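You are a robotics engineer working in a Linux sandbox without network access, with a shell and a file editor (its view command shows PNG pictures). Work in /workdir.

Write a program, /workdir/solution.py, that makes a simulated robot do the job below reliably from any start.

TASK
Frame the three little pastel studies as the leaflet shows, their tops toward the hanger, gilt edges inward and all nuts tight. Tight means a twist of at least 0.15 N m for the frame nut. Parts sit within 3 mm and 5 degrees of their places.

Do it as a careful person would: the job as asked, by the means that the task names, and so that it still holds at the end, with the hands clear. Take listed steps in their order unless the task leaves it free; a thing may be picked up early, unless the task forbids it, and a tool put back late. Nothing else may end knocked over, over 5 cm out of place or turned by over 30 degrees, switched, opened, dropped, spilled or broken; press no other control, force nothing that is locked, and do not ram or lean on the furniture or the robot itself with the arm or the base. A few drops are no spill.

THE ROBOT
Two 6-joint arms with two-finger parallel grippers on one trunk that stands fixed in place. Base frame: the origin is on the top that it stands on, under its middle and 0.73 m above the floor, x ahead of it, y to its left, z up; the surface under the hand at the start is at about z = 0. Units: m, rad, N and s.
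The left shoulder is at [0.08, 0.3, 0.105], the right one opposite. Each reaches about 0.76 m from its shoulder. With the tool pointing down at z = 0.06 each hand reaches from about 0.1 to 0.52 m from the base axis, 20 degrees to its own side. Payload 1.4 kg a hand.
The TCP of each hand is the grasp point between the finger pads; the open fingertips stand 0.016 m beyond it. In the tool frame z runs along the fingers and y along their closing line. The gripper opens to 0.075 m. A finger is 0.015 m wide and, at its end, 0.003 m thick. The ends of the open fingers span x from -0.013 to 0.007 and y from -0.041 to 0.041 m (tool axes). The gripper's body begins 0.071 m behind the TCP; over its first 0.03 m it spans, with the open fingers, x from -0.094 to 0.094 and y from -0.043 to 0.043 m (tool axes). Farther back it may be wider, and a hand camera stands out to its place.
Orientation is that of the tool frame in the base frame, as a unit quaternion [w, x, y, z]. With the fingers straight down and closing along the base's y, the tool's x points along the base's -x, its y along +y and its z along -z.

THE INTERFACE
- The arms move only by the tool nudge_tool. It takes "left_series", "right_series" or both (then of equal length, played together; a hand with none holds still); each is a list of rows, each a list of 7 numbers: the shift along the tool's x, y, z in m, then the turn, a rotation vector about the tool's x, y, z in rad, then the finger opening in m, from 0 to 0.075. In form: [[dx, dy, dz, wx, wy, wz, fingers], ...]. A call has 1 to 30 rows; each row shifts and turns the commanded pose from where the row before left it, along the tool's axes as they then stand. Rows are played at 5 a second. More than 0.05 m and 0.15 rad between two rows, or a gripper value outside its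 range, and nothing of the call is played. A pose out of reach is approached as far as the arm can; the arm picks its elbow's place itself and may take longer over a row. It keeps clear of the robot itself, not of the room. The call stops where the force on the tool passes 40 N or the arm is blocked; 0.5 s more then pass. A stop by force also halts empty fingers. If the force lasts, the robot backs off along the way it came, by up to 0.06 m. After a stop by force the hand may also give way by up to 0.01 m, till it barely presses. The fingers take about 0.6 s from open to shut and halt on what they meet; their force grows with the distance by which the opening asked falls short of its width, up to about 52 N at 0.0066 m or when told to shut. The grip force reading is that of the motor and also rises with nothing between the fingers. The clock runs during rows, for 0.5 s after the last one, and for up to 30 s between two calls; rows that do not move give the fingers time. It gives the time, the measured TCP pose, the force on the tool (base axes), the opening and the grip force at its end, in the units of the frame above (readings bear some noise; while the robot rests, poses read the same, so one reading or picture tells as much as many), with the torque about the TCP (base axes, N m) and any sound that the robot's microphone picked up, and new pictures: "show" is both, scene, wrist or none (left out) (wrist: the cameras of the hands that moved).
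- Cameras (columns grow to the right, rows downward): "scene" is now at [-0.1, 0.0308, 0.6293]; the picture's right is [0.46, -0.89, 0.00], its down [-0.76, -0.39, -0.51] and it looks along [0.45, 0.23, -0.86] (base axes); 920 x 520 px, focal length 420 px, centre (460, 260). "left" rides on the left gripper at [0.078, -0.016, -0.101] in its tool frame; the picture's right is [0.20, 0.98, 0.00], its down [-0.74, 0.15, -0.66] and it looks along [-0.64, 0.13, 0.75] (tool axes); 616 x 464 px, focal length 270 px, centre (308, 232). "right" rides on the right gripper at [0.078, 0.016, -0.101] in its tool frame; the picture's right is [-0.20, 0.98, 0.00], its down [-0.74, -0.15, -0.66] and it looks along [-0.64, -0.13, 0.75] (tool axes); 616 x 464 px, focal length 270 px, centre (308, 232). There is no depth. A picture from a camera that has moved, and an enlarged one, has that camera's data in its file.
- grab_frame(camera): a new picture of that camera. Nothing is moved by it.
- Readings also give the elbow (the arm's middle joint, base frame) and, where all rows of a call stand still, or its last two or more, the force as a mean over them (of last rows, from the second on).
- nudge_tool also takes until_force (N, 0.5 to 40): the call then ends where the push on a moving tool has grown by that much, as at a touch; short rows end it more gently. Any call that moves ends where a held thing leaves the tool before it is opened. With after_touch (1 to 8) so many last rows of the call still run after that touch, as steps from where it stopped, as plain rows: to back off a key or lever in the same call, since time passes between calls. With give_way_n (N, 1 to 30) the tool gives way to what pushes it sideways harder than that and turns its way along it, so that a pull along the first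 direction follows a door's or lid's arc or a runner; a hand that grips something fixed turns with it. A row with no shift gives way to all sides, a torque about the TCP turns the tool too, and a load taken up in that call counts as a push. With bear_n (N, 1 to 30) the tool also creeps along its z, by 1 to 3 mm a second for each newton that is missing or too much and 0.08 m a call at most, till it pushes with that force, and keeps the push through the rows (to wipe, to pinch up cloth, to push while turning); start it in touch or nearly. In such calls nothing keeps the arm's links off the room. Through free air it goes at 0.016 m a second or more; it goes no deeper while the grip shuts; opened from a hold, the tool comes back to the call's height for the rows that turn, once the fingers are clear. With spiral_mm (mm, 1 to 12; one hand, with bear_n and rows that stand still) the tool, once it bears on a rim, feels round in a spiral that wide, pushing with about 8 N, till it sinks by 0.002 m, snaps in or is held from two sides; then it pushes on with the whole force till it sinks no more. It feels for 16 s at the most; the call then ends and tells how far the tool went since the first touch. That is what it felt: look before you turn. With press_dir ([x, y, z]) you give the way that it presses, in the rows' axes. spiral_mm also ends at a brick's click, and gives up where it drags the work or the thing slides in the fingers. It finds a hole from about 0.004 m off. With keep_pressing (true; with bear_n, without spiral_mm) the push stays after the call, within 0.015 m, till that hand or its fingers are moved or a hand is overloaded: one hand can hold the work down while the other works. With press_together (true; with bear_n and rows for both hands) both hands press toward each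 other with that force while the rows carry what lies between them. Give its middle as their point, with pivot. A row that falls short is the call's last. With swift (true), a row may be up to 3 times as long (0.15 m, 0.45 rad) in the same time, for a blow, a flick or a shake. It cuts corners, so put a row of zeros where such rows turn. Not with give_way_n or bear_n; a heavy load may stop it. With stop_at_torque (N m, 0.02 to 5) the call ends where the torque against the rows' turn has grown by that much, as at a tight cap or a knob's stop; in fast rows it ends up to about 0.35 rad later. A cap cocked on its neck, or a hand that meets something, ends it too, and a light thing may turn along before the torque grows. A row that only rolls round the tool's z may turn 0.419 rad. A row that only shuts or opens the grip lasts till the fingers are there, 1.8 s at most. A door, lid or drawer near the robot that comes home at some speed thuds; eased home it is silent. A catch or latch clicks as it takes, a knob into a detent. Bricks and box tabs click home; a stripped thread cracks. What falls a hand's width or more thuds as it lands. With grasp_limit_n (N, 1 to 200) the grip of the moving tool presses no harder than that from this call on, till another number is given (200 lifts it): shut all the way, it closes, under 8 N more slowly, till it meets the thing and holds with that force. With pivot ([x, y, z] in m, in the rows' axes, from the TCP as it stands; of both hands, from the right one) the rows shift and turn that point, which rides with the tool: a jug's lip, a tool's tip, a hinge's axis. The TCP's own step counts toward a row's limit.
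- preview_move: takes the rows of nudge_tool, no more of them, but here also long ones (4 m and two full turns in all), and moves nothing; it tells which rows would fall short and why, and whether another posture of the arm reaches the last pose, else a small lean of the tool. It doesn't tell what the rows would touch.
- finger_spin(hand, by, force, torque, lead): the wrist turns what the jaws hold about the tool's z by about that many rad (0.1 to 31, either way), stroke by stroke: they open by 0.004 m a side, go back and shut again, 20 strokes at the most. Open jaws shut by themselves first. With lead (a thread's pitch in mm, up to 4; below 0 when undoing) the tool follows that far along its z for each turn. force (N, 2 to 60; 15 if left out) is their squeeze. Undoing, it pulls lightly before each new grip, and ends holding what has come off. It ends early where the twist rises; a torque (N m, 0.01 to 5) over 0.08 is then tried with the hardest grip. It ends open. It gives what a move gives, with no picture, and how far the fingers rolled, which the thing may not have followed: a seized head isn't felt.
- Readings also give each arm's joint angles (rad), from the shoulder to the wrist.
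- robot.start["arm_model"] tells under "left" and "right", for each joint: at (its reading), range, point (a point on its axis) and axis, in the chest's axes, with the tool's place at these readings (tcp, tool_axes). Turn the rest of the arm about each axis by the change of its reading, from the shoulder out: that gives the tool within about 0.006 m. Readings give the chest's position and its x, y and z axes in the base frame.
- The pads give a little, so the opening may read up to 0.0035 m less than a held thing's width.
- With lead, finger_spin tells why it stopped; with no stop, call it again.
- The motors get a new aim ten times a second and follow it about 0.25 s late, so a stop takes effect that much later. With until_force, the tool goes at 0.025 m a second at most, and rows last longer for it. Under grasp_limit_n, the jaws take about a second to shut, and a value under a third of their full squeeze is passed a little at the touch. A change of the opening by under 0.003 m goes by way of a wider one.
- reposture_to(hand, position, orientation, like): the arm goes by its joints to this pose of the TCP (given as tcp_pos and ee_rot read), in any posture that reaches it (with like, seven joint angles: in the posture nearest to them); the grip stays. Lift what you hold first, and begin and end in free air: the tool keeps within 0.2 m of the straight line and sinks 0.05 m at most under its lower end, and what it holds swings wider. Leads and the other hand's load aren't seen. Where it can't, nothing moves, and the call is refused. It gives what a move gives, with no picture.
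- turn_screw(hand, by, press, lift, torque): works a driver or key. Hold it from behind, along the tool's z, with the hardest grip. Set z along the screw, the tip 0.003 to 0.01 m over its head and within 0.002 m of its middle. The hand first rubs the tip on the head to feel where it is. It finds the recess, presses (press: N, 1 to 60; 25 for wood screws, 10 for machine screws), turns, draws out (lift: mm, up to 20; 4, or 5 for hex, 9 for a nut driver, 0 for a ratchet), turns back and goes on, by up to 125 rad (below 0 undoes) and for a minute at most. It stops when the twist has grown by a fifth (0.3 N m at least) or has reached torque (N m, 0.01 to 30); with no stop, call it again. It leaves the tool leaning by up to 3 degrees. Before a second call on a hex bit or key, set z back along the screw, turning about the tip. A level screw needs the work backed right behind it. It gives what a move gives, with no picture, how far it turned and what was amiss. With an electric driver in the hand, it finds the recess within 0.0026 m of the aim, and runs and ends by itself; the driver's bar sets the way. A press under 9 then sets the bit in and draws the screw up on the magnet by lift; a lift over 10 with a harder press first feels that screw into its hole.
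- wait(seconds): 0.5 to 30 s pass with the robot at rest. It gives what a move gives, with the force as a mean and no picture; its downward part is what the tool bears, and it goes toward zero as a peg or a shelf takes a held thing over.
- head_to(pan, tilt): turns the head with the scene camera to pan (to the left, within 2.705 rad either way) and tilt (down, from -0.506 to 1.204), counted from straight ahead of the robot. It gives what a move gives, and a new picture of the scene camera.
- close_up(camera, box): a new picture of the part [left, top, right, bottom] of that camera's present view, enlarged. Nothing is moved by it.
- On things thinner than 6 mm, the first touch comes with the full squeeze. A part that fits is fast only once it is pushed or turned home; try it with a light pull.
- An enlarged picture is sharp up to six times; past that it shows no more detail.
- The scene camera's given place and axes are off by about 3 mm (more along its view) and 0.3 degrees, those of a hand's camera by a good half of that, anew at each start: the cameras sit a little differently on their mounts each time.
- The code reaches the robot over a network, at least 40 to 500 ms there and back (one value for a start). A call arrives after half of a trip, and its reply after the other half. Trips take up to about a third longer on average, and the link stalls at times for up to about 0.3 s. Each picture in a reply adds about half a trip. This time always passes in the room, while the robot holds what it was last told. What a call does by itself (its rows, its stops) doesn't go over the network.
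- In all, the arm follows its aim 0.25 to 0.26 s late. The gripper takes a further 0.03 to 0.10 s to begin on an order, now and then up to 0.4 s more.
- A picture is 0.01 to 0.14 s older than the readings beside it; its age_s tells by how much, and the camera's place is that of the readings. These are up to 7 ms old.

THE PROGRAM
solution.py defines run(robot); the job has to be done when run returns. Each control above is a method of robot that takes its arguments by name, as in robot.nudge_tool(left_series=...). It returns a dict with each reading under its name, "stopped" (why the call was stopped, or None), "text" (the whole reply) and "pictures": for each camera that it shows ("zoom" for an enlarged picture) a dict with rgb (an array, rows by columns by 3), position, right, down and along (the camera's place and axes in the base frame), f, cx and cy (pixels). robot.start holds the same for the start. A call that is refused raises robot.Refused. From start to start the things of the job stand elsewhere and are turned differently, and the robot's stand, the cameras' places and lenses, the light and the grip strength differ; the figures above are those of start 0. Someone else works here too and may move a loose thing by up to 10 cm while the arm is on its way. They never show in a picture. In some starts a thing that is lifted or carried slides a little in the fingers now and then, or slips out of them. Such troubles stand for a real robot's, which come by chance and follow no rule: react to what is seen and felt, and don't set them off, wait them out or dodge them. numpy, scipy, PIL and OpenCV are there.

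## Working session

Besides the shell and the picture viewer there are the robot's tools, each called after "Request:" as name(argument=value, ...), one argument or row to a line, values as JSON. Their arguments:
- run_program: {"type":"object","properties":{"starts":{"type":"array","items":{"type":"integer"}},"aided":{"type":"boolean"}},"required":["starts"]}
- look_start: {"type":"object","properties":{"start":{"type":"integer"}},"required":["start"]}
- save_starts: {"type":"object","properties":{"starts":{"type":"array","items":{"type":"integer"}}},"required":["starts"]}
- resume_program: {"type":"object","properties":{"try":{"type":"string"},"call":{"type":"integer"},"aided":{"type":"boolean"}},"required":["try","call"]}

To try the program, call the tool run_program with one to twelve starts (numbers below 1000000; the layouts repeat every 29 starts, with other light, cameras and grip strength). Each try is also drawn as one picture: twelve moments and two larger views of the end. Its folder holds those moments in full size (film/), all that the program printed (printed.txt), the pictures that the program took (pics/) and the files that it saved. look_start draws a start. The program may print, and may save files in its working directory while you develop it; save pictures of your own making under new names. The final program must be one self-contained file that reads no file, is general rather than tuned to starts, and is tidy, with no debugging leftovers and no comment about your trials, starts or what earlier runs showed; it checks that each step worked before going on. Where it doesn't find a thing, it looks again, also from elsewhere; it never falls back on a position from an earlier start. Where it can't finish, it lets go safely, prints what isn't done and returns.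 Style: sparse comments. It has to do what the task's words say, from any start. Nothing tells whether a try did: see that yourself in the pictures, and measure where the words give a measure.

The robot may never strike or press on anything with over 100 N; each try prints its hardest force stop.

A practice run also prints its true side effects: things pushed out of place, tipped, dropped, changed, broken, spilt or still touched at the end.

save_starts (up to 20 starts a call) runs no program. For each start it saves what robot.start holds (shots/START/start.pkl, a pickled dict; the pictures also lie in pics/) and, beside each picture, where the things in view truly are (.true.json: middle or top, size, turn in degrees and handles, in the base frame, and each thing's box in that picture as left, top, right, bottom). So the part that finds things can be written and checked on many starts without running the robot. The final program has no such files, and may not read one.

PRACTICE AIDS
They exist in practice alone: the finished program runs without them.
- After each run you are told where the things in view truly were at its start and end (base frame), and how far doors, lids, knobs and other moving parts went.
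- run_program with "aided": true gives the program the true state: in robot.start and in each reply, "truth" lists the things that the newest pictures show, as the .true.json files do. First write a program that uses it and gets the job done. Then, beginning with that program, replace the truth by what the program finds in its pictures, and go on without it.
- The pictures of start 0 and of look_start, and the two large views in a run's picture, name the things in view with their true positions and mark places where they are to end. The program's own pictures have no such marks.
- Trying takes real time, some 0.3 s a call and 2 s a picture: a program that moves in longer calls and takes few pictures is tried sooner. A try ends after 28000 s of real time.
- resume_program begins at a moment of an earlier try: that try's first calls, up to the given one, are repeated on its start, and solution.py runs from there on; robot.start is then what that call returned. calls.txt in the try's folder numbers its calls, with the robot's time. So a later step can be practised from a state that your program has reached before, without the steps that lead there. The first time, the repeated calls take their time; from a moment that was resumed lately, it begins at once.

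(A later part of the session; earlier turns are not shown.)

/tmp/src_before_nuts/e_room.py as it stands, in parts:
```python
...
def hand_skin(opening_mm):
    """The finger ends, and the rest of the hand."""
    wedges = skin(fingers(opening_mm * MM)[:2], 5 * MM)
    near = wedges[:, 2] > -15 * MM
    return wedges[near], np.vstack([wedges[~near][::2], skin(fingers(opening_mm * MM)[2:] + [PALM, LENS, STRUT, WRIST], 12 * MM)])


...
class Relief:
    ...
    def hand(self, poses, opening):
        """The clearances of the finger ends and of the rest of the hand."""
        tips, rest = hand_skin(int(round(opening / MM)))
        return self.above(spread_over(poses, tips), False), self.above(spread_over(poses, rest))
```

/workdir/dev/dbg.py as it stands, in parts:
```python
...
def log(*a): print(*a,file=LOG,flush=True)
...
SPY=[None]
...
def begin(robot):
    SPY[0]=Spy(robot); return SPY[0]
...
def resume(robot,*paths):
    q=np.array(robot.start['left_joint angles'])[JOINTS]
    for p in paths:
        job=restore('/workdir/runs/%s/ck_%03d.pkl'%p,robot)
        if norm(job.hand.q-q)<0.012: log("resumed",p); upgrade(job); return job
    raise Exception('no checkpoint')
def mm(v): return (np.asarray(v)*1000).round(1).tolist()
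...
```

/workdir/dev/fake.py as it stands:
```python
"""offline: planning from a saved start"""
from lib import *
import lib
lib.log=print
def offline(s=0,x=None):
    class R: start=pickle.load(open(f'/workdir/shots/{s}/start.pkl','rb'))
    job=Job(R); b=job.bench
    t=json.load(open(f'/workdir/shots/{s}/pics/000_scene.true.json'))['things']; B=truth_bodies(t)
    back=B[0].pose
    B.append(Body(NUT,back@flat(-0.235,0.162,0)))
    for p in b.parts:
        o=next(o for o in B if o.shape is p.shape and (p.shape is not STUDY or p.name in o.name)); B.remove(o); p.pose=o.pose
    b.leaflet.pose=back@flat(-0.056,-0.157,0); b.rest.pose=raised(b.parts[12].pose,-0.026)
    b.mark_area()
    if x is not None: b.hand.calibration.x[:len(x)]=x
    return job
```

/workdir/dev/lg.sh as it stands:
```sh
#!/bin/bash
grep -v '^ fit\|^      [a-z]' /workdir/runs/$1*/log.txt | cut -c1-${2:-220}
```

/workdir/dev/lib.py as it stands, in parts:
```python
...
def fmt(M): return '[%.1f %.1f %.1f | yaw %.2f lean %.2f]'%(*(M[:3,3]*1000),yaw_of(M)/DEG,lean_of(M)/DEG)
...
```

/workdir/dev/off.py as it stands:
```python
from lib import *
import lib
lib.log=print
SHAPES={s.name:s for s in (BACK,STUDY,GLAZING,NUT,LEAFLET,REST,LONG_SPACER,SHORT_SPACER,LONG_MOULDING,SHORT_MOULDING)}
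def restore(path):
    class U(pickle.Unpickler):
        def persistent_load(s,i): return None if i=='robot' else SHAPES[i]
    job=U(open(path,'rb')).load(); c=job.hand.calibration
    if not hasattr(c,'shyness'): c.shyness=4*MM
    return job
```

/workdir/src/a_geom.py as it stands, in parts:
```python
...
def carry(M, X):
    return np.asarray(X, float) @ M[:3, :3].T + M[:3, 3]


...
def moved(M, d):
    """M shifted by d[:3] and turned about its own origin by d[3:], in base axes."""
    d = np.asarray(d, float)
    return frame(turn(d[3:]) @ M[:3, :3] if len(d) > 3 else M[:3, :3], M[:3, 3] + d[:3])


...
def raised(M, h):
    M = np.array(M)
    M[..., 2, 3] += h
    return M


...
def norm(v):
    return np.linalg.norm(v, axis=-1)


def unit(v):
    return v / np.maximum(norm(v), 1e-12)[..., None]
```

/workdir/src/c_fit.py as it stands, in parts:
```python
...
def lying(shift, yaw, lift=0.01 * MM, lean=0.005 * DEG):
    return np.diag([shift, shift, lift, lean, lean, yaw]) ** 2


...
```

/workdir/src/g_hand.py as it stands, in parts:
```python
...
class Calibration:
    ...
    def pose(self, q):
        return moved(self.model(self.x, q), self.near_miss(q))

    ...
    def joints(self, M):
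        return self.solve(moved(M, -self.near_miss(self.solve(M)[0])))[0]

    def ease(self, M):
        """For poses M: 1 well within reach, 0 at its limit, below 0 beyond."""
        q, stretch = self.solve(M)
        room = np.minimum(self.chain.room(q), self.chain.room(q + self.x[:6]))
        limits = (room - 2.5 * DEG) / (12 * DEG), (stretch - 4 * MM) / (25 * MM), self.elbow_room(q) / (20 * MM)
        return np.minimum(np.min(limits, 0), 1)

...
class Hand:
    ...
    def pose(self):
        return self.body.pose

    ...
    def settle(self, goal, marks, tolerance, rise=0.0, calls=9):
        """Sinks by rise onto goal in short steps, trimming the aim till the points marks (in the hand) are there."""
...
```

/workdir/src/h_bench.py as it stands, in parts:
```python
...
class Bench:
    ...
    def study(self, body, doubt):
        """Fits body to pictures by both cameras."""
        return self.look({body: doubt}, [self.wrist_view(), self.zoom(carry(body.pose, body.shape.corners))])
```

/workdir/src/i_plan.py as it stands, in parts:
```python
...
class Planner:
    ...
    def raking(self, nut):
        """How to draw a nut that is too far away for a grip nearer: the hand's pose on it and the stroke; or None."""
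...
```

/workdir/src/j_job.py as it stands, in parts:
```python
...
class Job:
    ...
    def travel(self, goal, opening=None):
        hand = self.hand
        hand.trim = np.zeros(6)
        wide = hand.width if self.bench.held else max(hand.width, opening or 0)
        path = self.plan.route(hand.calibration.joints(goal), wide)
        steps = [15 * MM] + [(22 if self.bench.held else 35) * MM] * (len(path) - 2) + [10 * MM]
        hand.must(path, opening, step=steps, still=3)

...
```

```bash
cd /workdir; cat src/i_plan.py
```

```text
# ---------------------------------------------------------------- where parts go and how to hold them

DOWN = np.diag([-1.0, 1.0, -1.0])
FINGER_END = np.array([[6, 0, 17], [-3, 0, 17], [-14, 0, 2]]) * MM
PAD = np.array([0, 0, 10 * MM])
BACK_OFF = frame(None, [0, 0, -32 * MM])
BITE, SHEET_OPENING, SHEET_TILT = 18 * MM, 28 * MM, 4 * DEG
NUT_OPENING, STROKE = 38 * MM, np.arange(119, -120, -7) * DEG


class Slot:
    """A place on the back. entry is the height over it at which the part first meets its guide."""

    def __init__(self, stage, shape, x, y, z, yaw, entry, name=''):
        self.stage, self.shape, self.name, self.entry = stage, shape, name or shape.name, entry * MM
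        turns = range(0, 360, {NUT: 20, LONG_SPACER: 180, SHORT_SPACER: 180, GLAZING: 180}.get(shape, 360))
        self.poses = np.array([flat(x * MM, y * MM, z * MM, (yaw + t) * DEG) for t in turns])
        self.part, self.tight = None, shape is not NUT

    @property
    def done(self):
        return self.part is not None and self.tight

    @property
    def ledge(self):
        """The height at which the part may catch on the end of the studs' thread."""
        return self.entry - (STUD_TOP - THREAD_END) * MM


def make_slots():
    slots = [Slot(0, STUDY, x, 0, BOARD - POCKET_DEPTH, 0, POCKET_DEPTH, name) for name, x in POCKETS.items()]
    slots += [Slot(1, LONG_SPACER, 0, y, BOARD, 0, STUD_TOP - BOARD) for y in both(68)]
    slots += [Slot(2, SHORT_SPACER, x, 0, BOARD, 90, PIN_TOP - BOARD) for x in both(125)]
    slots += [Slot(3, GLAZING, 0, 0, 30, 0, STUD_TOP - 30)]
    slots += [Slot(4, LONG_MOULDING, 0, y, 33, 180 * (y > 0), STUD_TOP - 33) for y in both(68)]
    slots += [Slot(5, SHORT_MOULDING, x, 0, 33, np.sign(x) * 90, STUD_TOP - 40) for x in both(125)]
    return slots + [Slot(6, NUT, x, y, 47, 0, STUD_TOP - 47) for x, y in STUDS]


def girth(shape):
    return shape.size[{STUDY: 0, GLAZING: 2}.get(shape, 1)]


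def marks_of(shape):
    """The points of a part that have to meet their places."""
    return shape.holes if len(shape.holes) else shape.corners[shape.corners[:, 2] == 0]


def sole_of(shape):
    """Points that cover a part's footprint, just off the ground."""
    return np.unique((part_skin(shape) * [1, 1, 0] / (4 * MM)).round(), axis=0) * 4 * MM + 3 * MM * UP


def hanging(pose, marks, heights):
    """pose, raised and tipped so that its marks are about that much higher."""
    z, along, across = np.linalg.lstsq(np.c_[np.ones(len(marks)), marks[:, :2]], heights, rcond=None)[0]
    return pose @ frame(turn([across, -along, 0]), z * UP)


def straddle(shape, yaw, along, pitch, roll=0.0):
    """The hand across a part, with the lower finger's end just over the part's underside."""
    R = spin(0, roll) @ spin(1, pitch) @ DOWN
    lowest = (FINGER_END @ R.T)[:, 2].min() - abs(np.sin(roll)) * girth(shape) / 2
    p = np.array([along, 0, 0]) - R @ PAD
    p[2] = (4.5 * MM if shape in (STUDY, NUT) else 3 * MM) - lowest - abs(roll) * 15 * MM
    return flat(0, 0, 0, yaw) @ frame(R, p)


def pinch(yaw, along, slant, flip, tilt):
    """The hand on a long edge of the glazing, tilted along that edge."""
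    edge = np.array([along, GLAZING.size[1] / 2, GLAZING.size[2] / 2])
    z, y = np.array([np.sin(slant), -np.cos(slant), 0]), UP * flip
    level = frame(np.c_[np.cross(y, z), y, z], edge + (BITE - FINGER_END[0, 2]) * z)
    return flat(0, 0, 0, yaw) @ swung(level, [tilt, 0, 0], edge + BITE / 2 * z)


class Grips:
    """Hand poses in a part's frame, as it is taken and as it is then held, and what speaks against each."""

    def __init__(self, taken, held, costs):
        self.taken, self.held, self.costs = np.array(taken), np.array(held), np.array(costs)

    def __getitem__(self, some):
        return Grips(self.taken[some], self.held[some], self.costs[some])


@functools.lru_cache(None)
def grips(shape, dragging=False):
    if shape is GLAZING:
        options = np.array(list(itertools.product((0, 180), range(-60, 61, 30), range(-40, 41, 10), both(1), range(15, 36, 5))))
        poses = [[pinch(yaw * DEG, along * MM, slant * DEG, flip, t * DEG) for t in (tilt, 0)]
                 for yaw, along, slant, flip, tilt in options]
        return Grips(*zip(*poses), np.square(options / [1, 40, 50, 1, 30])[:, [1, 2, 4]].sum(1))
    if shape is STUDY:
        options = [(yaw, 0, pitch, roll) for yaw in (90, 270) for pitch in (-10, 0, 10) for roll in range(-12, 13, 3)]
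    elif shape is NUT:
        options = [(yaw, 0, pitch, 0) for yaw in range(0, 360, 15) for pitch in range(-45, 46, 5)]
    else:
        reach = shape.size[0] / MM / 2 - (10 if shape in (LONG_SPACER, SHORT_SPACER) else 37)
        reach = reach if dragging else min(reach, 40)
        options = [(yaw, along, pitch, 0) for yaw in (0, 180) for along in np.linspace(-reach, reach, 11 if dragging else 7)
                   for pitch in range(-45, 46, 5)]
    poses = np.array([straddle(shape, yaw * DEG, along * MM, pitch * DEG, roll * DEG) for yaw, along, pitch, roll in options])
    costs = [(along / (150 if dragging else 40)) ** 2 + (pitch / 25) ** 2 + abs(roll) / 8 for _, along, pitch, roll in options]
    X = spread_over(poses, skin([PALM, LENS, STRUT], 8 * MM))
    return Grips(poses, poses, costs)[np.min([solid.distance(X) for solid in shape.solids], 0).min(1) > 5 * MM]


def releases(slot):
    """The poses on the back in which a part may be let go, and what speaks against each."""
    if slot.shape is STUDY:
        angles = np.array([s * a for a in range(4, 33, 4) for s in both(1)])
        corners = [np.array([-np.sign(a), 1, 0]) * STUDY.size / 2 for a in angles]
        tips = [swung(np.eye(4), [-2.5 * DEG, -a * DEG, 0], corner) for a, corner in zip(angles, corners)]
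        return slot.poses[0] @ tips, (np.abs(angles) - 4) / 20
    return slot.poses, np.zeros(len(slot.poses))


def tipped(held, angle, reach):
    """The glazing in its own frame, with the side of the hand at held lifted about a line that far beyond its middle."""
    side = np.sign(held[1, 3])
    return swung(np.eye(4), [side * angle, 0, 0], np.array([0, -side * reach, 0]))


def leaning(shape, held):
    """How a part goes on the studs: the glazing with its far edge first."""
    return tipped(held, SHEET_TILT, shape.holes[:, 1].max()) if shape is GLAZING else np.eye(4)


class Planner:
    def __init__(self, bench):
        self.bench, self.hand = bench, bench.hand
        self.rng, self.whim = np.random.default_rng(1), 0.01

    def strain(self, *poses):
        """0 where the hand reaches all the poses with ease, infinite where it misses one."""
        ease = np.min([self.hand.calibration.ease(M) for M in poses], 0)
        return np.where(ease > 0, 2 * (1 - ease) ** 2, np.inf)

    def fits(self, relief, poses, opening):
        tips, rest = relief.hand(poses, opening)
        return (tips > -0.5 * MM) & (rest > 3 * MM)

    def opening_for(self, relief, pose, shape):
        """The widest sensible opening with which the hand gets to pose, or None."""
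        for spare in (18 * MM, 12 * MM, 7 * MM):
            opening = SHEET_OPENING if shape is GLAZING else min(girth(shape) + spare, 75 * MM)
            if self.fits(relief, np.array([pose, pose @ BACK_OFF]), opening).all():
                return opening

    def takeable(self, part, dragging=False):
        """The grips that the arm reaches and has room for."""
        options = grips(part.shape, dragging)
        picks = part.pose @ options.taken
        options = Grips(options.taken, options.held, options.costs + self.strain(picks, picks @ BACK_OFF))
        options = options[np.isfinite(options.costs)]
        if not len(options.costs):
            return options
        relief, picks = self.bench.relief(part), part.pose @ options.taken
        opening = SHEET_OPENING if part.shape is GLAZING else girth(part.shape) + 7 * MM
        return options[self.fits(relief, picks, opening) & self.fits(relief, picks @ BACK_OFF, opening)]

    def placings(self, slot, options, backs):
        """For each pose of the back, each release and each grip: the hand's pose and its cost."""
        places, costs = releases(slot)
        hands = backs[:, None, None] @ (places[:, None] @ [leaning(slot.shape, M) @ M for M in options.held])
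        return hands, self.strain(hands, raised(hands, slot.entry + 12 * MM)) + options.costs + costs[:, None]

    def placing(self, slot, part):
        """The best way to bring part to slot: cost, grip and the release on the back; or None."""
        options = self.takeable(part)
        if not len(options.costs):
            return None
        hands, costs = (v[0] for v in self.placings(slot, options, self.bench.back.pose[None]))
        order = np.argsort(costs + self.whim * self.rng.random(costs.shape), axis=None)[:min(100, np.isfinite(costs).sum())]
        relief = self.bench.relief(part) if len(order) else None
        for r, g in zip(*np.unravel_index(order, costs.shape)):
            if self.fits(relief, raised(hands[r, g], 8 * MM * (part.shape is GLAZING)), girth(part.shape) + 6 * MM):
                return costs[r, g], options[g], releases(slot)[0][r] @ leaning(part.shape, options.held[g])

    def circling(self, slot, backs):
        """For each pose of the back: the upright hand at the nut in slot, turned step by step."""
        centres = (backs @ slot.poses[0])[:, :3, 3]
        away = centres - self.hand.chain.foot
        hands = np.tile(straddle(NUT, 0, 0, 0), (len(backs), len(STROKE), 1, 1))
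        hands[..., :3, :3] = spin(2, np.arctan2(away[:, 1], away[:, 0])[:, None] + STROKE) @ DOWN
        hands[..., :3, 3] += centres[:, None]
        return hands

    def stroke(self, slot):
        """The hand's poses for the longest good stroke that tightens the nut in slot; or None."""
        hands = self.circling(slot, self.bench.back.pose[None])[0]
        costs, relief = self.strain(hands, raised(hands, 20 * MM)), self.bench.relief(slot.part)
        tips, rest = relief.hand(hands, NUT_OPENING)
        costs[(tips < 0) | (rest < 12 * MM)] = np.inf
        runs = [((costs[k:k + n] - 1.8).sum(), k, n) for n in range(12, 26) for k in range(len(hands) - n + 1)]
        cost, k, n = min(runs)
        return hands[k:k + n] if np.isfinite(cost) else None

    def poke(self, spot, part, stroke=np.zeros(3)):
        """The best pose of the shut hand with its tip on spot, from where it can make stroke; or None."""
        options = np.array(list(itertools.product(range(0, 360, 15), range(-55, 66, 5)))) * DEG
        heading = np.arctan2(*(spot - self.hand.chain.foot)[1::-1])
        poses = spin(2, heading) @ spin(1, -options[:, 1]) @ spin(2, options[:, 0]) @ DOWN
        poses = np.array([frame(R) for R in poses])
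        ends = spread_over(poses, hand_skin(0)[0])
        poses[:, :3, 3] = spot - np.take_along_axis(ends, ends[..., 2].argmin(1)[:, None, None], 1)[:, 0]
        costs = self.strain(poses, raised(poses, 20 * MM)) + options[:, 1] ** 2 + 0.2 * wrap(options[:, 0]) ** 2
        relief = self.bench.relief(part)
        for k in np.argsort(costs)[:min(60, np.isfinite(costs).sum())]:
            if self.fits(relief, raised(between(moved(poses[k], stroke), poses[k]), 1 * MM), 0).all():
                return poses[k]

    def raking(self, nut):
        """How to draw a nut that is too far away for a grip nearer: the hand's pose on it and the stroke; or None."""
        relief, inward = self.bench.relief(nut), unit((self.hand.chain.foot - nut.pose[:3, 3]) * [1, 1, 0])
        for length, angle in itertools.product((80 * MM, 50 * MM, 25 * MM), (0, 15, -15, 30, -30, 45, -45)):
            stroke = about_z(angle * DEG) @ inward * length
            way = between(nut.pose, moved(nut.pose, stroke), 6 * MM)
            if relief.above(spread_over(way, sole_of(NUT))).min() > 0:
                poke = self.poke(nut.pose[:3, 3] + NUT.size * UP - 3 * MM * unit(stroke), nut, stroke)
                if poke is not None:
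                    return poke, stroke

    def slide_for(self, load, handles, worth, checked):
        """How to slide load to a better pose: the part to hold, the grip and the end pose; or None.

        worth rates many poses roughly, checked rates one with all that may stand in the way."""
        relief, start, sole = self.bench.relief(load), load.pose, sole_of(load.shape)
        steps = self.rng.uniform(-1, 1, (6000, 3)) * [0.35, 0.2, 2.0] * self.rng.uniform(0, 1, (6000, 3)) ** 1.5
        ends = np.array([moved(start, [x, y, 0, 0, 0, a * (load.shape is not NUT)]) for x, y, a in steps])
        ends = ends[self.bench.inside(spread_over(ends, load.shape.corners)).min(1) > -10 * MM]
        ends = ends[self.bench.inside(ends[:, :3, 3]) > 20 * MM]
        ends = np.array(list(itertools.islice((M for M in ends if relief.above(carry(M, sole)) > 0), 700)) or [start])
        effort = np.array([norm(gap(start, M) * [1, 1, 0, 0, 0, load.shape.size[0] / 2]) for M in ends])
        rough, now = worth(ends), min(worth(start[None])[0], checked(start))
        choices = [(part, self.takeable(part, True)) for part in handles]
        best, tried = (0, None), 0
        for k in np.argsort(effort - rough):
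            if rough[k] - effort[k] - now <= best[0] or tried > 25:
                break
            way = between(start, ends[k], 6 * MM)
            if relief.above(spread_over(way, sole), False).min() < 0:
                continue
            cost, part, grip = min((self.handle_for(load, part, options, way, relief) for part, options in choices),
                                   key=lambda r: r[0])
            if rough[k] - effort[k] - now - 0.05 * cost > best[0]:
                tried += 1
                gain = min(rough[k], checked(ends[k])) - effort[k] - now - 0.05 * cost
                best = max(best, (gain, (part, grip, ends[k])), key=lambda r: r[0])
        return best[1]

    def handle_for(self, load, part, options, way, relief):
        """The best grip on part to lead load along way; one that has to twist little is better."""
        hands = way[::-4, None] @ (inv(load.pose) @ part.pose @ options.held)
        d, spread = gap(load.pose, way[-1]), norm(load.shape.size[:2]) / 3.6
        arms = hands[..., :3, 3] - way[::-4, None, :3, 3]
        twist = (spread ** 2 * d[5] - np.cross(arms, d[:3])[..., 2]) / np.hypot(norm(d[:3]), spread * d[5])
        costs = options.costs + self.strain(hands).max(0) + (np.abs(twist).max(0) / 0.06) ** 2
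        for g in np.argsort(costs)[:min(12, np.isfinite(costs).sum())]:
            if self.fits(relief, hands[:, g], girth(part.shape) + 7 * MM).all():
                return costs[g], part, options[g]
        return np.inf, None, None

    def fetching(self, part, slots):
        """A slide that brings part to where it can be taken up for one of the slots."""
        options = grips(part.shape)
        costs = np.min([self.placings(slot, options, self.bench.back.pose[None])[1][0].min(0) for slot in slots], 0)
        options = Grips(options.taken, options.held, costs) if np.isfinite(costs).any() else options
        options = options[np.argsort(options.costs)[:40]]

        relief, opening = self.bench.relief(part), girth(part.shape) + 12 * MM

        def worth(poses, checked=False):
            picks = poses[:, None] @ options.taken
            costs = self.strain(picks, picks @ BACK_OFF) + options.costs
            if checked:
                costs[~(self.fits(relief, picks, opening) & self.fits(relief, picks @ BACK_OFF, opening))] = np.inf
            cost, far = costs.min(1), norm(poses[:, :2, 3] - self.hand.chain.foot[:2])
            return np.where(np.isfinite(cost), 3 - 0.2 * np.minimum(cost, 8), -3 * np.abs(far - 0.35))

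        return self.slide_for(part, [part], worth, lambda pose: worth(pose[None], True)[0])

    def shifting(self, slots, handles):
        """A slide of the back after which as many of the slots as may be can be filled, in their order."""
        bench, start = self.bench, self.bench.back.pose
        parts = {slot: [p for p in bench.spare() if p.name == slot.name] for slot in slots}
        options = {part: self.takeable(part) for part in bench.spare() if part.shape is not NUT}

        def tally(cost_of):
            worth, alive = 0, True
            for _, group in itertools.groupby(slots, lambda slot: slot.stage):
                costs = np.array([cost_of(slot) for slot in group])
                worth = worth + (alive * np.isfinite(costs) * (1 - 0.08 * np.minimum(costs, 8))).sum(0)
                alive = alive & np.isfinite(costs).all(0)
                if not np.any(alive):
                    break
            return worth

        def rough_cost(slot, backs):
            if slot.shape is NUT:
                hands = self.circling(slot, backs)
                return np.sort(self.strain(hands, raised(hands, 20 * MM)))[:, :18].mean(1)
            some = max((options[p] for p in parts[slot]), key=lambda o: len(o.costs))
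            some = some if len(some.costs) else grips(slot.shape)
            return self.placings(slot, some[np.argsort(some.costs)[:100]], backs)[1].min((1, 2))

        def exact_cost(slot):
            if slot.shape is NUT:
                way = self.stroke(slot)
                return np.inf if way is None else (25 - len(way)) / 6
            ways = [self.placing(slot, part) for part in parts[slot] if len(options[part].costs)]
            return min([np.inf] + [way[0] for way in ways if way]) if ways else 0.0

        def checked(back):
            bench.back.pose = back
            worth = tally(exact_cost)
            bench.back.pose = start
            return worth

        return self.slide_for(bench.back, handles, lambda backs: tally(lambda slot: rough_cost(slot, backs)), checked)

    def lifted(self, q, height):
        """The angles nearest to q that have the hand at least that high."""
        calibration, chain = self.hand.calibration, self.hand.chain
        M = calibration.model(calibration.x, q)
        M[2, 3] = max(M[2, 3], height)
        for _ in range(6):
            q, stretch = calibration.solve(M)
            M[:2, 3] -= unit(M[:2, 3] - chain.foot[:2]) * max(8 * MM - stretch, 0)
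        return np.clip(q, chain.low + 2 * DEG, chain.high - 2 * DEG)

    def headroom(self, relief, a, b, opening, load, wide):
        """The least clearance of hand and load between the angles a and b."""
        calibration = self.hand.calibration
        line = np.linspace(a, b, int(norm(b - a) / 0.035) + 2)
        poses, own = calibration.model(calibration.x, line), calibration.elbow_room(line)
        if own.min() < min(own[0], own[-1], 0) - 2 * MM:
            return -1.0
        if wide:
            poses[:, 2, 3] -= 0.035 * norm(poses[:, :2, 3] - self.hand.chain.foot[:2]) ** 2  # the arm trails when lifting
        tips, rest = hand_skin(int(round(opening / MM)))
        near = tips if load is None else np.vstack([tips, carry(load.local, part_skin(load.shape))])
        near, rest = spread_over(poses, near), spread_over(poses, rest)
        strays = near[..., 2].min() - MAT - 10 * MM if wide else np.inf  # a flat part may have been moved into the way
        return min(relief.above(near, wide).min(), relief.above(rest).min(), strays)

    def route(self, goal, opening):
        """Joint angles that lead over everything to the angles goal, as low as is safe."""
        load, start = self.bench.held, self.hand.q
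        relief, best = self.bench.relief(load), (-np.inf, None)
        middle = self.hand.calibration.solve(frame(DOWN, self.hand.chain.foot + [0.28, -0.03, 0]))[0]
        middle[5] = (start[5] + goal[5]) / 2
        for detour in ([], [middle]):
            for height in np.arange(0.04, 0.22, 0.012):
                path = [start] + [self.lifted(q, height) for q in [start] + detour + [goal]] + [goal]
                ends = min(self.headroom(relief, a, b, opening, load, False) for a, b in (path[:2], path[-2:]))
                room = min(self.headroom(relief, a, b, opening, load, True) for a, b in zip(path[1:-2], path[2:-1]))
                room = min(room - 10 * MM, ends + 1 * MM)
                if room > 0:
                    return path[1:]
                best = max(best, (room, path[1:]), key=lambda r: r[0])
        if best[0] < -12 * MM:
            raise Trouble('no free way')
        return best[1]
```

```bash
cd /workdir; dev/lg.sh 041 250 | tail -30; cd dev; cat > /tmp/t_r.py <<'E'
import sys; sys.path.insert(0,'/workdir/dev')
from fake import *
for s in range(29):
    job=offline(s); b=job.bench
    f=b.hand.chain.foot
    d=sorted((norm((p.pose[:3,3]-f)[:2]),p.pose[:2,3]) for p in b.parts if p.shape is NUT)
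    print(s,[('%.3f'%a,c.round(2).tolist()) for a,c in d], fmt(b.back.pose), f.round(3))
E
python3 /tmp/t_r.py
```

```text
resumed ('036_start6', 554)
strays []
PLAN rake [708.3 207.4 9.0 | yaw -0.00 lean 0.00] [704.1 208.4 39.8 | yaw -38.12 lean 135.00] [-79.2, 11.3, 0.0]
over nut [-0.2 -0.4 -0.2 | 0.16 0.39 0.19] [13.3 -1.5  1.6]
on nut [5.5 -2.7 -1.9 | -0.27 -1.77 -0.01] [15.5 -1.4  1.3]
raked [7.1 -1.9 -5.5 | -0.25 -1.86 0.24] [ 6.1 -1.4  1.3]
nut [635.5 212.9 9.0 | yaw -0.00 lean 0.00] 0.996977529957798
  truth [('frame nut', [0.766, 0.2, 0.016], 178.0, 0), ('frame nut', [0.634, 0.208, 0.016], 166.0, 0), ('frame nut', [0.345, 0.316, 0.016], 178.0, 0)]
CHECKPOINT 569 rake t=0 pics 5
PLAN rake [766.8 204.5 9.0 | yaw 0.00 lean 0.00] [759.9 207.6 38.0 | yaw -52.68 lean 125.00] [-79.3, 10.7, 0.0]
over nut [0.6 -0.3 0.4 | -0.11 -0.08 0.10] [ 3.2 -0.7  0.3]
on nut [2.9 -0.8 -4.0 | -0.19 -1.00 0.10] [12.7 -0.6  2.1]
raked [0.8 -0.1 -15.4 | 0.08 0.81 0.31] [ 3.5 -0.4 -0.1]
nut [676.9 216.0 9.0 | yaw 0.00 lean 0.00] 0.07896283974848382
  truth [('frame nut', [0.747, 0.197, 0.016], 158.0, 0), ('frame nut', [0.634, 0.208, 0.016], 166.0, 0), ('frame nut', [0.345, 0.316, 0.016], 178.0, 0)]
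TROUBLE the nut did not follow
0 [('0.203', [0.26, 0.32]), ('0.259', [0.32, 0.32]), ('0.631', [0.69, 0.22]), ('0.690', [0.75, 0.22])] [500.8 157.5 9.0 | yaw 1.00 lean 0.00] [0.06  0.3   0.105]
1 [('0.209', [0.27, 0.32]), ('0.263', [0.32, 0.32]), ('0.633', [0.69, 0.22]), ('0.692', [0.75, 0.22])] [503.0 160.5 9.0 | yaw 0.00 lean 0.00] [0.06  0.3   0.105]
2 [('0.211', [0.27, 0.3]), ('0.267', [0.33, 0.3]), ('0.641', [0.7, 0.22]), ('0.701', [0.76, 0.22])] [514.4 149.5 9.0 | yaw 3.00 lean 0.00] [0.06  0.3   0.105]
3 [('0.209', [0.27, 0.3]), ('0.265', [0.32, 0.3]), ('0.639', [0.69, 0.22]), ('0.698', [0.75, 0.22])] [509.6 149.5 9.0 | yaw 2.00 lean 0.00] [0.06  0.3   0.105]
4 [('0.215', [0.27, 0.32]), ('0.270', [0.33, 0.32]), ('0.640', [0.7, 0.22]), ('0.700', [0.76, 0.22])] [511.8 158.5 9.0 | yaw 1.00 lean 0.00] [0.06  0.3   0.105]
5 [('0.214', [0.27, 0.3]), ('0.269', [0.33, 0.3]), ('0.640', [0.69, 0.19]), ('0.700', [0.75, 0.18])] [503.4 133.5 9.0 | yaw -2.00 lean 0.00] [0.06  0.3   0.105]
6 [('0.231', [0.29, 0.32]), ('0.285', [0.34, 0.32]), ('0.653', [0.71, 0.2]), ('0.713', [0.77, 0.2])] [519.4 149.5 9.0 | yaw -2.00 lean 0.00] [0.06  0.3   0.105]
7 [('0.216', [0.28, 0.32]), ('0.272', [0.33, 0.32]), ('0.640', [0.69, 0.2]), ('0.699', [0.75, 0.2])] [504.4 148.5 9.0 | yaw -2.00 lean 0.00] [0.06  0.3   0.105]
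8 [('0.222', [0.28, 0.32]), ('0.276', [0.34, 0.31]), ('0.647', [0.7, 0.22]), ('0.707', [0.76, 0.22])] [517.0 153.5 9.0 | yaw 0.00 lean 0.00] [0.06  0.3   0.105]
9 [('0.217', [0.28, 0.32]), ('0.271', [0.33, 0.32]), ('0.640', [0.69, 0.22]), ('0.699', [0.75, 0.22])] [508.2 157.5 9.0 | yaw -1.00 lean 0.00] [0.06  0.3   0.105]
10 [('0.205', [0.26, 0.32]), ('0.261', [0.32, 0.32]), ('0.630', [0.68, 0.21]), ('0.689', [0.74, 0.2])] [496.2 150.5 9.0 | yaw -1.00 lean 0.00] [0.06  0.3   0.105]
11 [('0.223', [0.28, 0.3]), ('0.280', [0.34, 0.3]), ('0.653', [0.71, 0.21]), ('0.712', [0.77, 0.21])] [520.8 145.5 9.0 | yaw 1.00 lean 0.00] [0.06  0.3   0.105]
12 [('0.217', [0.28, 0.32]), ('0.270', [0.33, 0.32]), ('0.638', [0.69, 0.21]), ('0.697', [0.75, 0.21])] [504.4 153.5 9.0 | yaw -2.00 lean 0.00] [0.06  0.3   0.105]
13 [('0.221', [0.28, 0.32]), ('0.275', [0.34, 0.31]), ('0.646', [0.7, 0.22]), ('0.705', [0.76, 0.22])] [517.8 157.5 9.0 | yaw 1.00 lean 0.00] [0.06  0.3   0.105]
14 [('0.233', [0.29, 0.31]), ('0.286', [0.35, 0.31]), ('0.657', [0.71, 0.2]), ('0.717', [0.77, 0.2])] [524.2 146.5 9.0 | yaw -1.00 lean 0.00] [0.06  0.3   0.105]
15 [('0.217', [0.28, 0.32]), ('0.271', [0.33, 0.31]), ('0.641', [0.69, 0.2]), ('0.700', [0.75, 0.2])] [505.4 146.5 9.0 | yaw -2.00 lean 0.00] [0.06  0.3   0.105]
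16 [('0.228', [0.29, 0.31]), ('0.283', [0.34, 0.31]), ('0.654', [0.71, 0.21]), ('0.714', [0.77, 0.21])] [523.0 151.5 9.0 | yaw -0.00 lean 0.00] [0.06  0.3   0.105]
17 [('0.204', [0.26, 0.32]), ('0.259', [0.32, 0.32]), ('0.629', [0.68, 0.22]), ('0.688', [0.74, 0.22])] [498.0 156.5 9.0 | yaw -0.00 lean 0.00] [0.06  0.3   0.105]
18 [('0.201', [0.26, 0.32]), ('0.257', [0.32, 0.32]), ('0.628', [0.68, 0.22]), ('0.687', [0.74, 0.22])] [498.8 159.5 9.0 | yaw 1.00 lean 0.00] [0.06  0.3   0.105]
19 [('0.211', [0.27, 0.3]), ('0.266', [0.33, 0.3]), ('0.640', [0.69, 0.2]), ('0.699', [0.75, 0.2])] [508.8 141.5 9.0 | yaw 1.00 lean 0.00] [0.06  0.3   0.105]
20 [('0.215', [0.28, 0.31]), ('0.271', [0.33, 0.31]), ('0.643', [0.7, 0.21]), ('0.702', [0.76, 0.21])] [512.8 151.5 9.0 | yaw 1.00 lean 0.00] [0.06  0.3   0.105]
21 [('0.207', [0.27, 0.32]), ('0.261', [0.32, 0.31]), ('0.631', [0.68, 0.21]), ('0.690', [0.74, 0.21])] [498.2 150.5 9.0 | yaw -1.00 lean 0.00] [0.06  0.3   0.105]
22 [('0.212', [0.27, 0.3]), ('0.268', [0.33, 0.3]), ('0.641', [0.69, 0.2]), ('0.700', [0.75, 0.2])] [507.0 139.5 9.0 | yaw -0.00 lean 0.00] [0.06  0.3   0.105]
23 [('0.212', [0.27, 0.31]), ('0.268', [0.33, 0.31]), ('0.640', [0.69, 0.21]), ('0.699', [0.75, 0.21])] [509.8 150.5 9.0 | yaw 1.00 lean 0.00] [0.06  0.3   0.105]
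24 [('0.230', [0.29, 0.32]), ('0.282', [0.34, 0.31]), ('0.653', [0.71, 0.22]), ('0.713', [0.77, 0.22])] [524.0 154.5 9.0 | yaw 0.00 lean 0.00] [0.06  0.3   0.105]
25 [('0.209', [0.27, 0.3]), ('0.265', [0.32, 0.3]), ('0.637', [0.69, 0.2]), ('0.696', [0.75, 0.2])] [504.0 139.5 9.0 | yaw -0.00 lean 0.00] [0.06  0.3   0.105]
26 [('0.204', [0.26, 0.31]), ('0.260', [0.32, 0.31]), ('0.633', [0.69, 0.22]), ('0.693', [0.75, 0.22])] [504.6 152.5 9.0 | yaw 2.00 lean 0.00] [0.06  0.3   0.105]
27 [('0.222', [0.28, 0.31]), ('0.276', [0.34, 0.31]), ('0.646', [0.7, 0.2]), ('0.706', [0.76, 0.2])] [514.2 145.5 9.0 | yaw -1.00 lean 0.00] [0.06  0.3   0.105]
28 [('0.212', [0.27, 0.31]), ('0.267', [0.33, 0.31]), ('0.639', [0.69, 0.2]), ('0.698', [0.75, 0.2])] [504.2 143.5 9.0 | yaw -1.00 lean 0.00] [0.06  0.3   0.105]
```

```bash
cd /workdir; cat > solution.py <<'E'
import sys; sys.path.insert(0,'/workdir/dev')
from dbg import *
def tr():
    return [(t['centre'],t['yaw'],t['tilt']) for t in SPY[0].truth or [] if 'nut' in t['name'] and t['centre'][0]>0.66]
def run(robot):
    robot=begin(robot)
    job=resume(robot,('041_start6',569))
    bench=job.bench; plan=job.plan; hand=job.hand
    nut=bench.parts[-1]
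    poke,stroke=plan.raking(nut)
    poke=moved(poke,2*MM*unit(stroke))
    ends=hand_skin(0)[0]; tip=ends[carry(poke,ends)[:,2].argmin()]
    log('tip',mm(tip))
    hold=poke[:3,3]-nut.pose[:3,3]
    job.travel(raised(poke,20*MM),0)
    def show(tag):
        log(tag,'tip-nut',mm(carry(hand.pose,tip)-nut.pose[:3,3]-NUT.size*UP),'nut',fmt(nut.pose),'%.2f'%nut.support,hand.force,tr())
    for rise in (10*MM,0):
        bench.study(nut,lying(2*MM,1*DEG)); show('look')
        poke[:3,3]=nut.pose[:3,3]+hold
        hand.settle(raised(poke,3*MM),PAD[None],1.2*MM,rise,9)
    bench.study(nut,lying(2*MM,1*DEG)); show('over')
    for k in range(9):
        before=carry(hand.pose,tip)
        hand.go([moved(raised(poke,-8*MM),unit(stroke)*(4+8*k)*MM)],step=3*MM)
        d=carry(hand.pose,tip)-before
        nut.pose=moved(nut.pose,d*[1,1,0]*(k>0))
        bench.study(nut,lying(3*MM,1*DEG)); show('leg %d %s'%(k,mm(d)))
    hand.trim=np.zeros(6)
    hand.go([raised(hand.pose,35*MM)],step=10*MM,still=2)
    bench.study(nut,lying(8*MM,1*DEG)); show('end')
E
head -3 runs/041_start6/calls.txt; tail -22 runs/041_start6/calls.txt | cut -c1-120
```

```text
1 2.6 s nudge_tool
2 3.8 s head_to
3 3.9 s close_up
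563 716.6 s nudge_tool
564 717.4 s nudge_tool
565 718.9 s nudge_tool
566 723.8 s nudge_tool
567 725.8 s nudge_tool
568 725.8 s grab_frame
569 726.0 s close_up
570 733.0 s nudge_tool
571 734.0 s nudge_tool
572 734.0 s grab_frame
573 734.1 s close_up
574 735.5 s nudge_tool
575 736.5 s nudge_tool
576 737.3 s nudge_tool
577 738.0 s nudge_tool
578 738.8 s nudge_tool
579 740.2 s nudge_tool
580 746.8 s nudge_tool
581 750.0 s nudge_tool
582 751.7 s nudge_tool
583 751.8 s grab_frame
584 751.9 s close_up
```

Request:
resume_program(
  try="041_start6",
  call=569,
  aided=true,
)

```text
start 6: the program ran to its end; ended at 764 s after 45 calls; force stops 0; side effects: none; picture: runs/042_start6/film.png
truly, at the start (base frame, m): frame back middle [0.519, 0.138, 0.039], turned 178.0 degrees; little hill study middle [0.412, 0.295, 0.017], turned 178.0 degrees; little birch study middle [0.568, 0.289, 0.017], turned 178.0 degrees; little pear study middle [0.49, 0.292, 0.017], turned 178.0 degrees; long spacer middle [0.755, 0.298, 0.018], turned 178.0 degrees; short spacer middle [0.224, 0.08, 0.018], turned -92.0 degrees; long moulding middle [0.339, 0.141, 0.016], turned -92.0 degrees; short moulding middle [0.231, 0.25, 0.016], turned -92.0 degrees; long spacer middle [0.753, 0.25, 0.018], turned 178.0 degrees; short spacer middle [0.169, 0.082, 0.018], turned -92.0 degrees; long moulding middle [0.283, 0.143, 0.016], turned -92.0 degrees; short moulding middle [0.176, 0.252, 0.016], turned -92.0 degrees; glazing sheet middle [0.765, 0.025, 0.036], turned -92.0 degrees; frame nut middle [0.766, 0.2, 0.016], turned 178.0 degrees; frame nut middle [0.706, 0.202, 0.016], turned 178.0 degrees; frame nut middle [0.345, 0.316, 0.016], turned 178.0 degrees
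truly, at the end (base frame, m): frame back middle [0.391, 0.168, 0.039], turned -123.0 degrees; little hill study middle [0.422, 0.236, 0.026], turned -123.0 degrees; little birch study middle [0.381, 0.173, 0.026], turned -123.0 degrees; little pear study middle [0.341, 0.113, 0.026], turned -123.0 degrees; long spacer middle [0.438, 0.137, 0.03], turned -123.0 degrees; short spacer middle [0.451, 0.279, 0.03], turned -33.0 degrees; long moulding middle [0.439, 0.137, 0.049], turned 57.0 degrees; short moulding middle [0.315, 0.069, 0.049], turned -33.0 degrees; long spacer middle [0.325, 0.212, 0.03], turned -123.0 degrees; short spacer middle [0.313, 0.069, 0.03], turned -33.0 degrees; long moulding middle [0.325, 0.211, 0.049], turned -123.0 degrees; short moulding middle [0.45, 0.28, 0.049], turned 147.0 degrees; glazing sheet middle [0.382, 0.175, 0.041], turned -123.0 degrees; frame nut middle [0.76, 0.197, 0.016], turned 171.0 degrees; frame nut middle [0.634, 0.208, 0.016], turned 166.0 degrees; frame nut middle [0.345, 0.316, 0.016], turned 178.0 degrees
```

```bash
cd /workdir; dev/lg.sh 042 250 | tail -30; ls runs/042_start6/*.jpg | xargs -n1 basename | tr '\n' ' '; cat dev/mont.py
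```

```text
resumed ('041_start6', 569)
tip [6.0, 3.0, 17.0]
look tip-nut [-7.1, -2.3, 12.2] nut [767.1 204.9 9.0 | yaw 0.00 lean 0.00] 0.97 [ 4.3 -0.8  0.4] [([0.766, 0.2, 0.016], 178.0, 0)]
look tip-nut [1.1, 0.8, 2.0] nut [767.2 204.9 9.0 | yaw 0.00 lean 0.00] 0.89 [ 6.1 -0.3  1.6] [([0.766, 0.2, 0.016], 178.0, 0)]
over tip-nut [1.7, 0.6, 3.7] nut [767.1 204.9 9.0 | yaw 0.00 lean 0.00] 0.96 [-5.   1.1  0. ] [([0.766, 0.2, 0.016], 178.0, 0)]
leg 0 [0.1, -0.4, -7.6] tip-nut [1.7, 2.1, -4.2] nut [767.3 204.3 9.0 | yaw 0.00 lean 0.00] 1.00 [5.4 0.2 0. ] [([0.766, 0.199, 0.016], 178.0, 0)]
leg 1 [-6.0, 0.6, -0.0] tip-nut [1.2, 2.7, -4.2] nut [762.7 204.9 9.0 | yaw 0.00 lean 0.00] 0.96 [ 5.6 -0.4  0.1] [([0.762, 0.2, 0.016], 178.0, 0)]
leg 2 [-9.5, 1.0, 0.6] tip-nut [-0.8, 2.2, -3.1] nut [756.2 206.6 9.0 | yaw 0.00 lean 0.00] 0.81 [ 8.7 -1.2  0. ] [([0.756, 0.2, 0.018], 179.0, 15)]
leg 3 [-8.5, 4.0, 0.2] tip-nut [-5.3, 3.1, -5.0] nut [751.8 207.1 9.0 | yaw 0.00 lean 0.00] 0.63 [13.4 -3.4  0.5] [([0.751, 0.201, 0.019], 170.0, 47)]
leg 4 [-13.9, 0.0, -11.3] tip-nut [-4.7, 4.2, -15.9] nut [737.9 208.3 9.0 | yaw 0.00 lean 0.00] 0.23 [15.1  0.3 -0.6] [([0.76, 0.197, 0.016], 171.0, 0)]
leg 5 [-8.8, 1.3, -0.8] tip-nut [-4.7, 3.0, -15.8] nut [729.2 209.8 9.0 | yaw 0.00 lean 0.00] 0.02 [ 5.  -0.5 -0.7] [([0.76, 0.197, 0.016], 171.0, 0)]
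leg 6 [-6.7, 0.9, 0.4] tip-nut [-4.8, 2.5, -15.8] nut [722.6 210.7 9.0 | yaw 0.00 lean 0.00] 0.00 [12.3 -1.  -1.3] [([0.76, 0.197, 0.016], 171.0, 0)]
leg 7 [-8.6, 1.8, -0.5] tip-nut [-4.5, 1.4, -15.8] nut [713.9 212.5 9.0 | yaw 0.00 lean 0.00] 0.00 [ 5.3 -0.7  0. ] [([0.76, 0.197, 0.016], 171.0, 0)]
leg 8 [-7.5, 2.0, -0.2] tip-nut [-4.7, 0.4, -16.0] nut [706.5 214.5 9.0 | yaw 0.00 lean 0.00] 0.00 [ 4.1 -0.5 -0.2] [([0.76, 0.197, 0.016], 171.0, 0)]
end tip-nut [-1.5, -1.7, 11.3] nut [703.1 217.2 9.0 | yaw 0.00 lean 0.00] 0.09 [-0.1 -0.6 -2.1] [([0.76, 0.197, 0.016], 171.0, 0)]
f573_0.jpg f573_1.jpg f580_0.jpg f580_1.jpg f584_0.jpg f584_1.jpg f587_0.jpg f587_1.jpg f590_0.jpg f590_1.jpg f593_0.jpg f593_1.jpg f596_0.jpg f596_1.jpg f599_0.jpg f599_1.jpg f602_0.jpg f602_1.jpg f605_0.jpg f605_1.jpg f608_0.jpg f608_1.jpg f611_0.jpg f611_1.jpg f614_0.jpg f614_1.jpg import sys,glob
from PIL import Image, ImageDraw
def mont(files,out,cols=2,w=616):
    ims=[Image.open(f).convert('RGB') for f in files]
    ims=[i.resize((w,int(i.height*w/i.width)),Image.LANCZOS) if i.width!=w else i for i in ims]
    h=max(i.height for i in ims); rows=(len(ims)+cols-1)//cols
    M=Image.new('RGB',(w*cols,h*rows))
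    for k,(i,f) in enumerate(zip(ims,files)):
        ImageDraw.Draw(i).text((3,3),f.split('/')[-1],fill=(255,0,255)); M.paste(i,(k%cols*w,k//cols*h))
    M.save(out)
if __name__=='__main__':
    run=glob.glob('/workdir/runs/%s_*'%sys.argv[1])[0] if '_' not in sys.argv[1] else '/workdir/runs/'+sys.argv[1]
    cols=int(sys.argv[2]); w=int(sys.argv[3])
    fs=[]
    for n in sys.argv[4:]:
        fs+=sorted(glob.glob(run+'/pics/%s*.png'%n)) or sorted(glob.glob(run+'/%s*'%n))
    mont(fs,'/tmp/m.png',cols,w)
```

```bash
cd /workdir; python3 dev/mont.py 042 3 560 f587_1 f590_1 f593_1 f596_1 f599_1 f587_0
```

```text
(no output)
```

View /tmp/m.png

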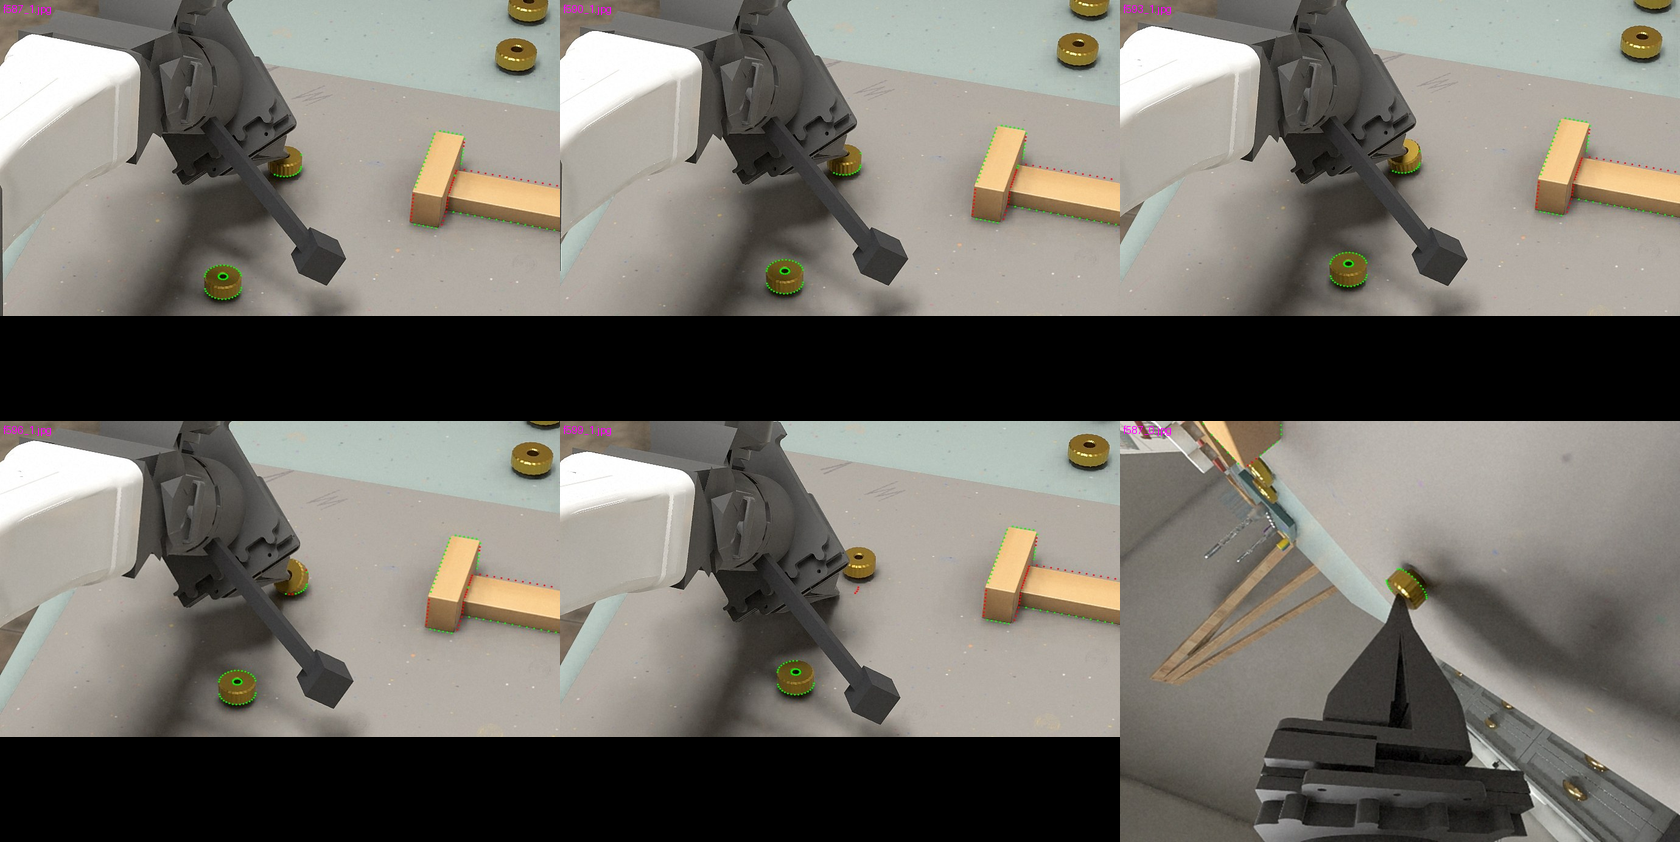

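```bash
cd /workdir; cat > /tmp/t_r2.py <<'E'
import sys; sys.path.insert(0,'/workdir/dev')
from off import *
job=restore('/workdir/runs/041_start6/ck_569.pkl'); b=job.bench; plan=job.plan; nut=b.parts[-1]
print(b.hand.calibration.x[:6]/DEG, b.hand.calibration.x[6:9]*1000)
ends=hand_skin(0)[0]
for extra in (0,5):
  for a in (3,9,12,15,18,22,26):
    stroke=np.array([-0.0793,0.0107,0])
    p=plan.poke(nut.pose[:3,3]+NUT.size*UP-(a+extra)*MM*unit(stroke),nut,stroke*0.3)
    if p is None: print(a,None); continue
    q=b.hand.calibration.joints(p)
    print(extra,a,fmt(p),(q/DEG).round(0),'ease %.2f'%b.hand.calibration.ease(p), mm(ends[carry(p,ends)[:,2].argmin()]) if 0 else ends[carry(p,ends)[:,2].argmin()]*1000)
E
cd dev; python3 /tmp/t_r2.py
```

```text
[-0.8494  0.1095  0.0181  8.4331 -0.9916  0.8164] [33.478   5.1284 -8.8963]
0 3 [759.9 207.6 38.0 | yaw -52.68 lean 125.00] [ 6. 59. 52.  5. 89. 43.] ease 1.00 [ 6.  3. 17.]
0 9 [764.5 205.2 37.3 | yaw -37.68 lean 120.00] [ 7. 58. 57. -3. 90. 29.] ease 1.00 [ 6.  3. 17.]
0 12 [767.5 204.8 37.3 | yaw -37.68 lean 120.00] [ 7. 58. 55. -3. 90. 29.] ease 1.00 [ 6.  3. 17.]
0 15 [770.4 204.4 37.3 | yaw -37.68 lean 120.00] [ 7. 59. 53. -2. 90. 29.] ease 1.00 [ 6.  3. 17.]
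0 18 [773.5 205.8 37.0 | yaw -52.68 lean 120.00] [ 6. 60. 54. -3. 89. 43.] ease 1.00 [ 6.  3. 17.]
0 22 [777.4 205.2 37.0 | yaw -52.68 lean 120.00] [ 6. 61. 52. -2. 89. 43.] ease 0.98 [ 6.  3. 17.]
0 26 [781.2 206.3 36.3 | yaw -67.68 lean 120.00] [ 5. 61. 53. -3. 88. 58.] ease 1.00 [ 6.  3. 17.]
5 3 [763.5 205.4 37.3 | yaw -37.68 lean 120.00] [ 7. 57. 58. -4. 90. 29.] ease 1.00 [ 6.  3. 17.]
5 9 [769.4 204.6 37.3 | yaw -37.68 lean 120.00] [ 7. 59. 54. -2. 90. 29.] ease 1.00 [ 6.  3. 17.]
5 12 [772.4 204.2 37.3 | yaw -37.68 lean 120.00] [ 7. 60. 52. -1. 90. 29.] ease 1.00 [ 6.  3. 17.]
5 15 [775.5 205.5 37.0 | yaw -52.68 lean 120.00] [ 6. 60. 53. -2. 89. 43.] ease 1.00 [ 6.  3. 17.]
5 18 [778.3 206.7 36.3 | yaw -67.68 lean 120.00] [ 5. 60. 55. -4. 88. 58.] ease 1.00 [ 6.  3. 17.]
5 22 [782.2 206.2 36.3 | yaw -67.68 lean 120.00] [ 5. 62. 52. -3. 88. 58.] ease 1.00 [ 6.  3. 17.]
5 26 [785.2 204.2 36.0 | yaw -52.68 lean 115.00] [  6.  61.  56. -11.  89.  43.] ease 1.00 [ 6.  3. 17.]
```

```bash
cd /workdir; python3 - <<'E'
s=open('solution.py').read()
s=s.replace("""    poke,stroke=plan.raking(nut)
    poke=moved(poke,2*MM*unit(stroke))
""","""    poke,stroke=plan.raking(nut)
    poke=plan.poke(nut.pose[:3,3]+NUT.size*UP-16*MM*unit(stroke),nut,stroke)
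    log(fmt(poke))
""").replace("raised(poke,-8*MM),unit(stroke)*(4+8*k)*MM","raised(poke,-12*MM),unit(stroke)*(2+9*k)*MM")
open('solution.py','w').write(s)
E
```

```text
(no output)
```

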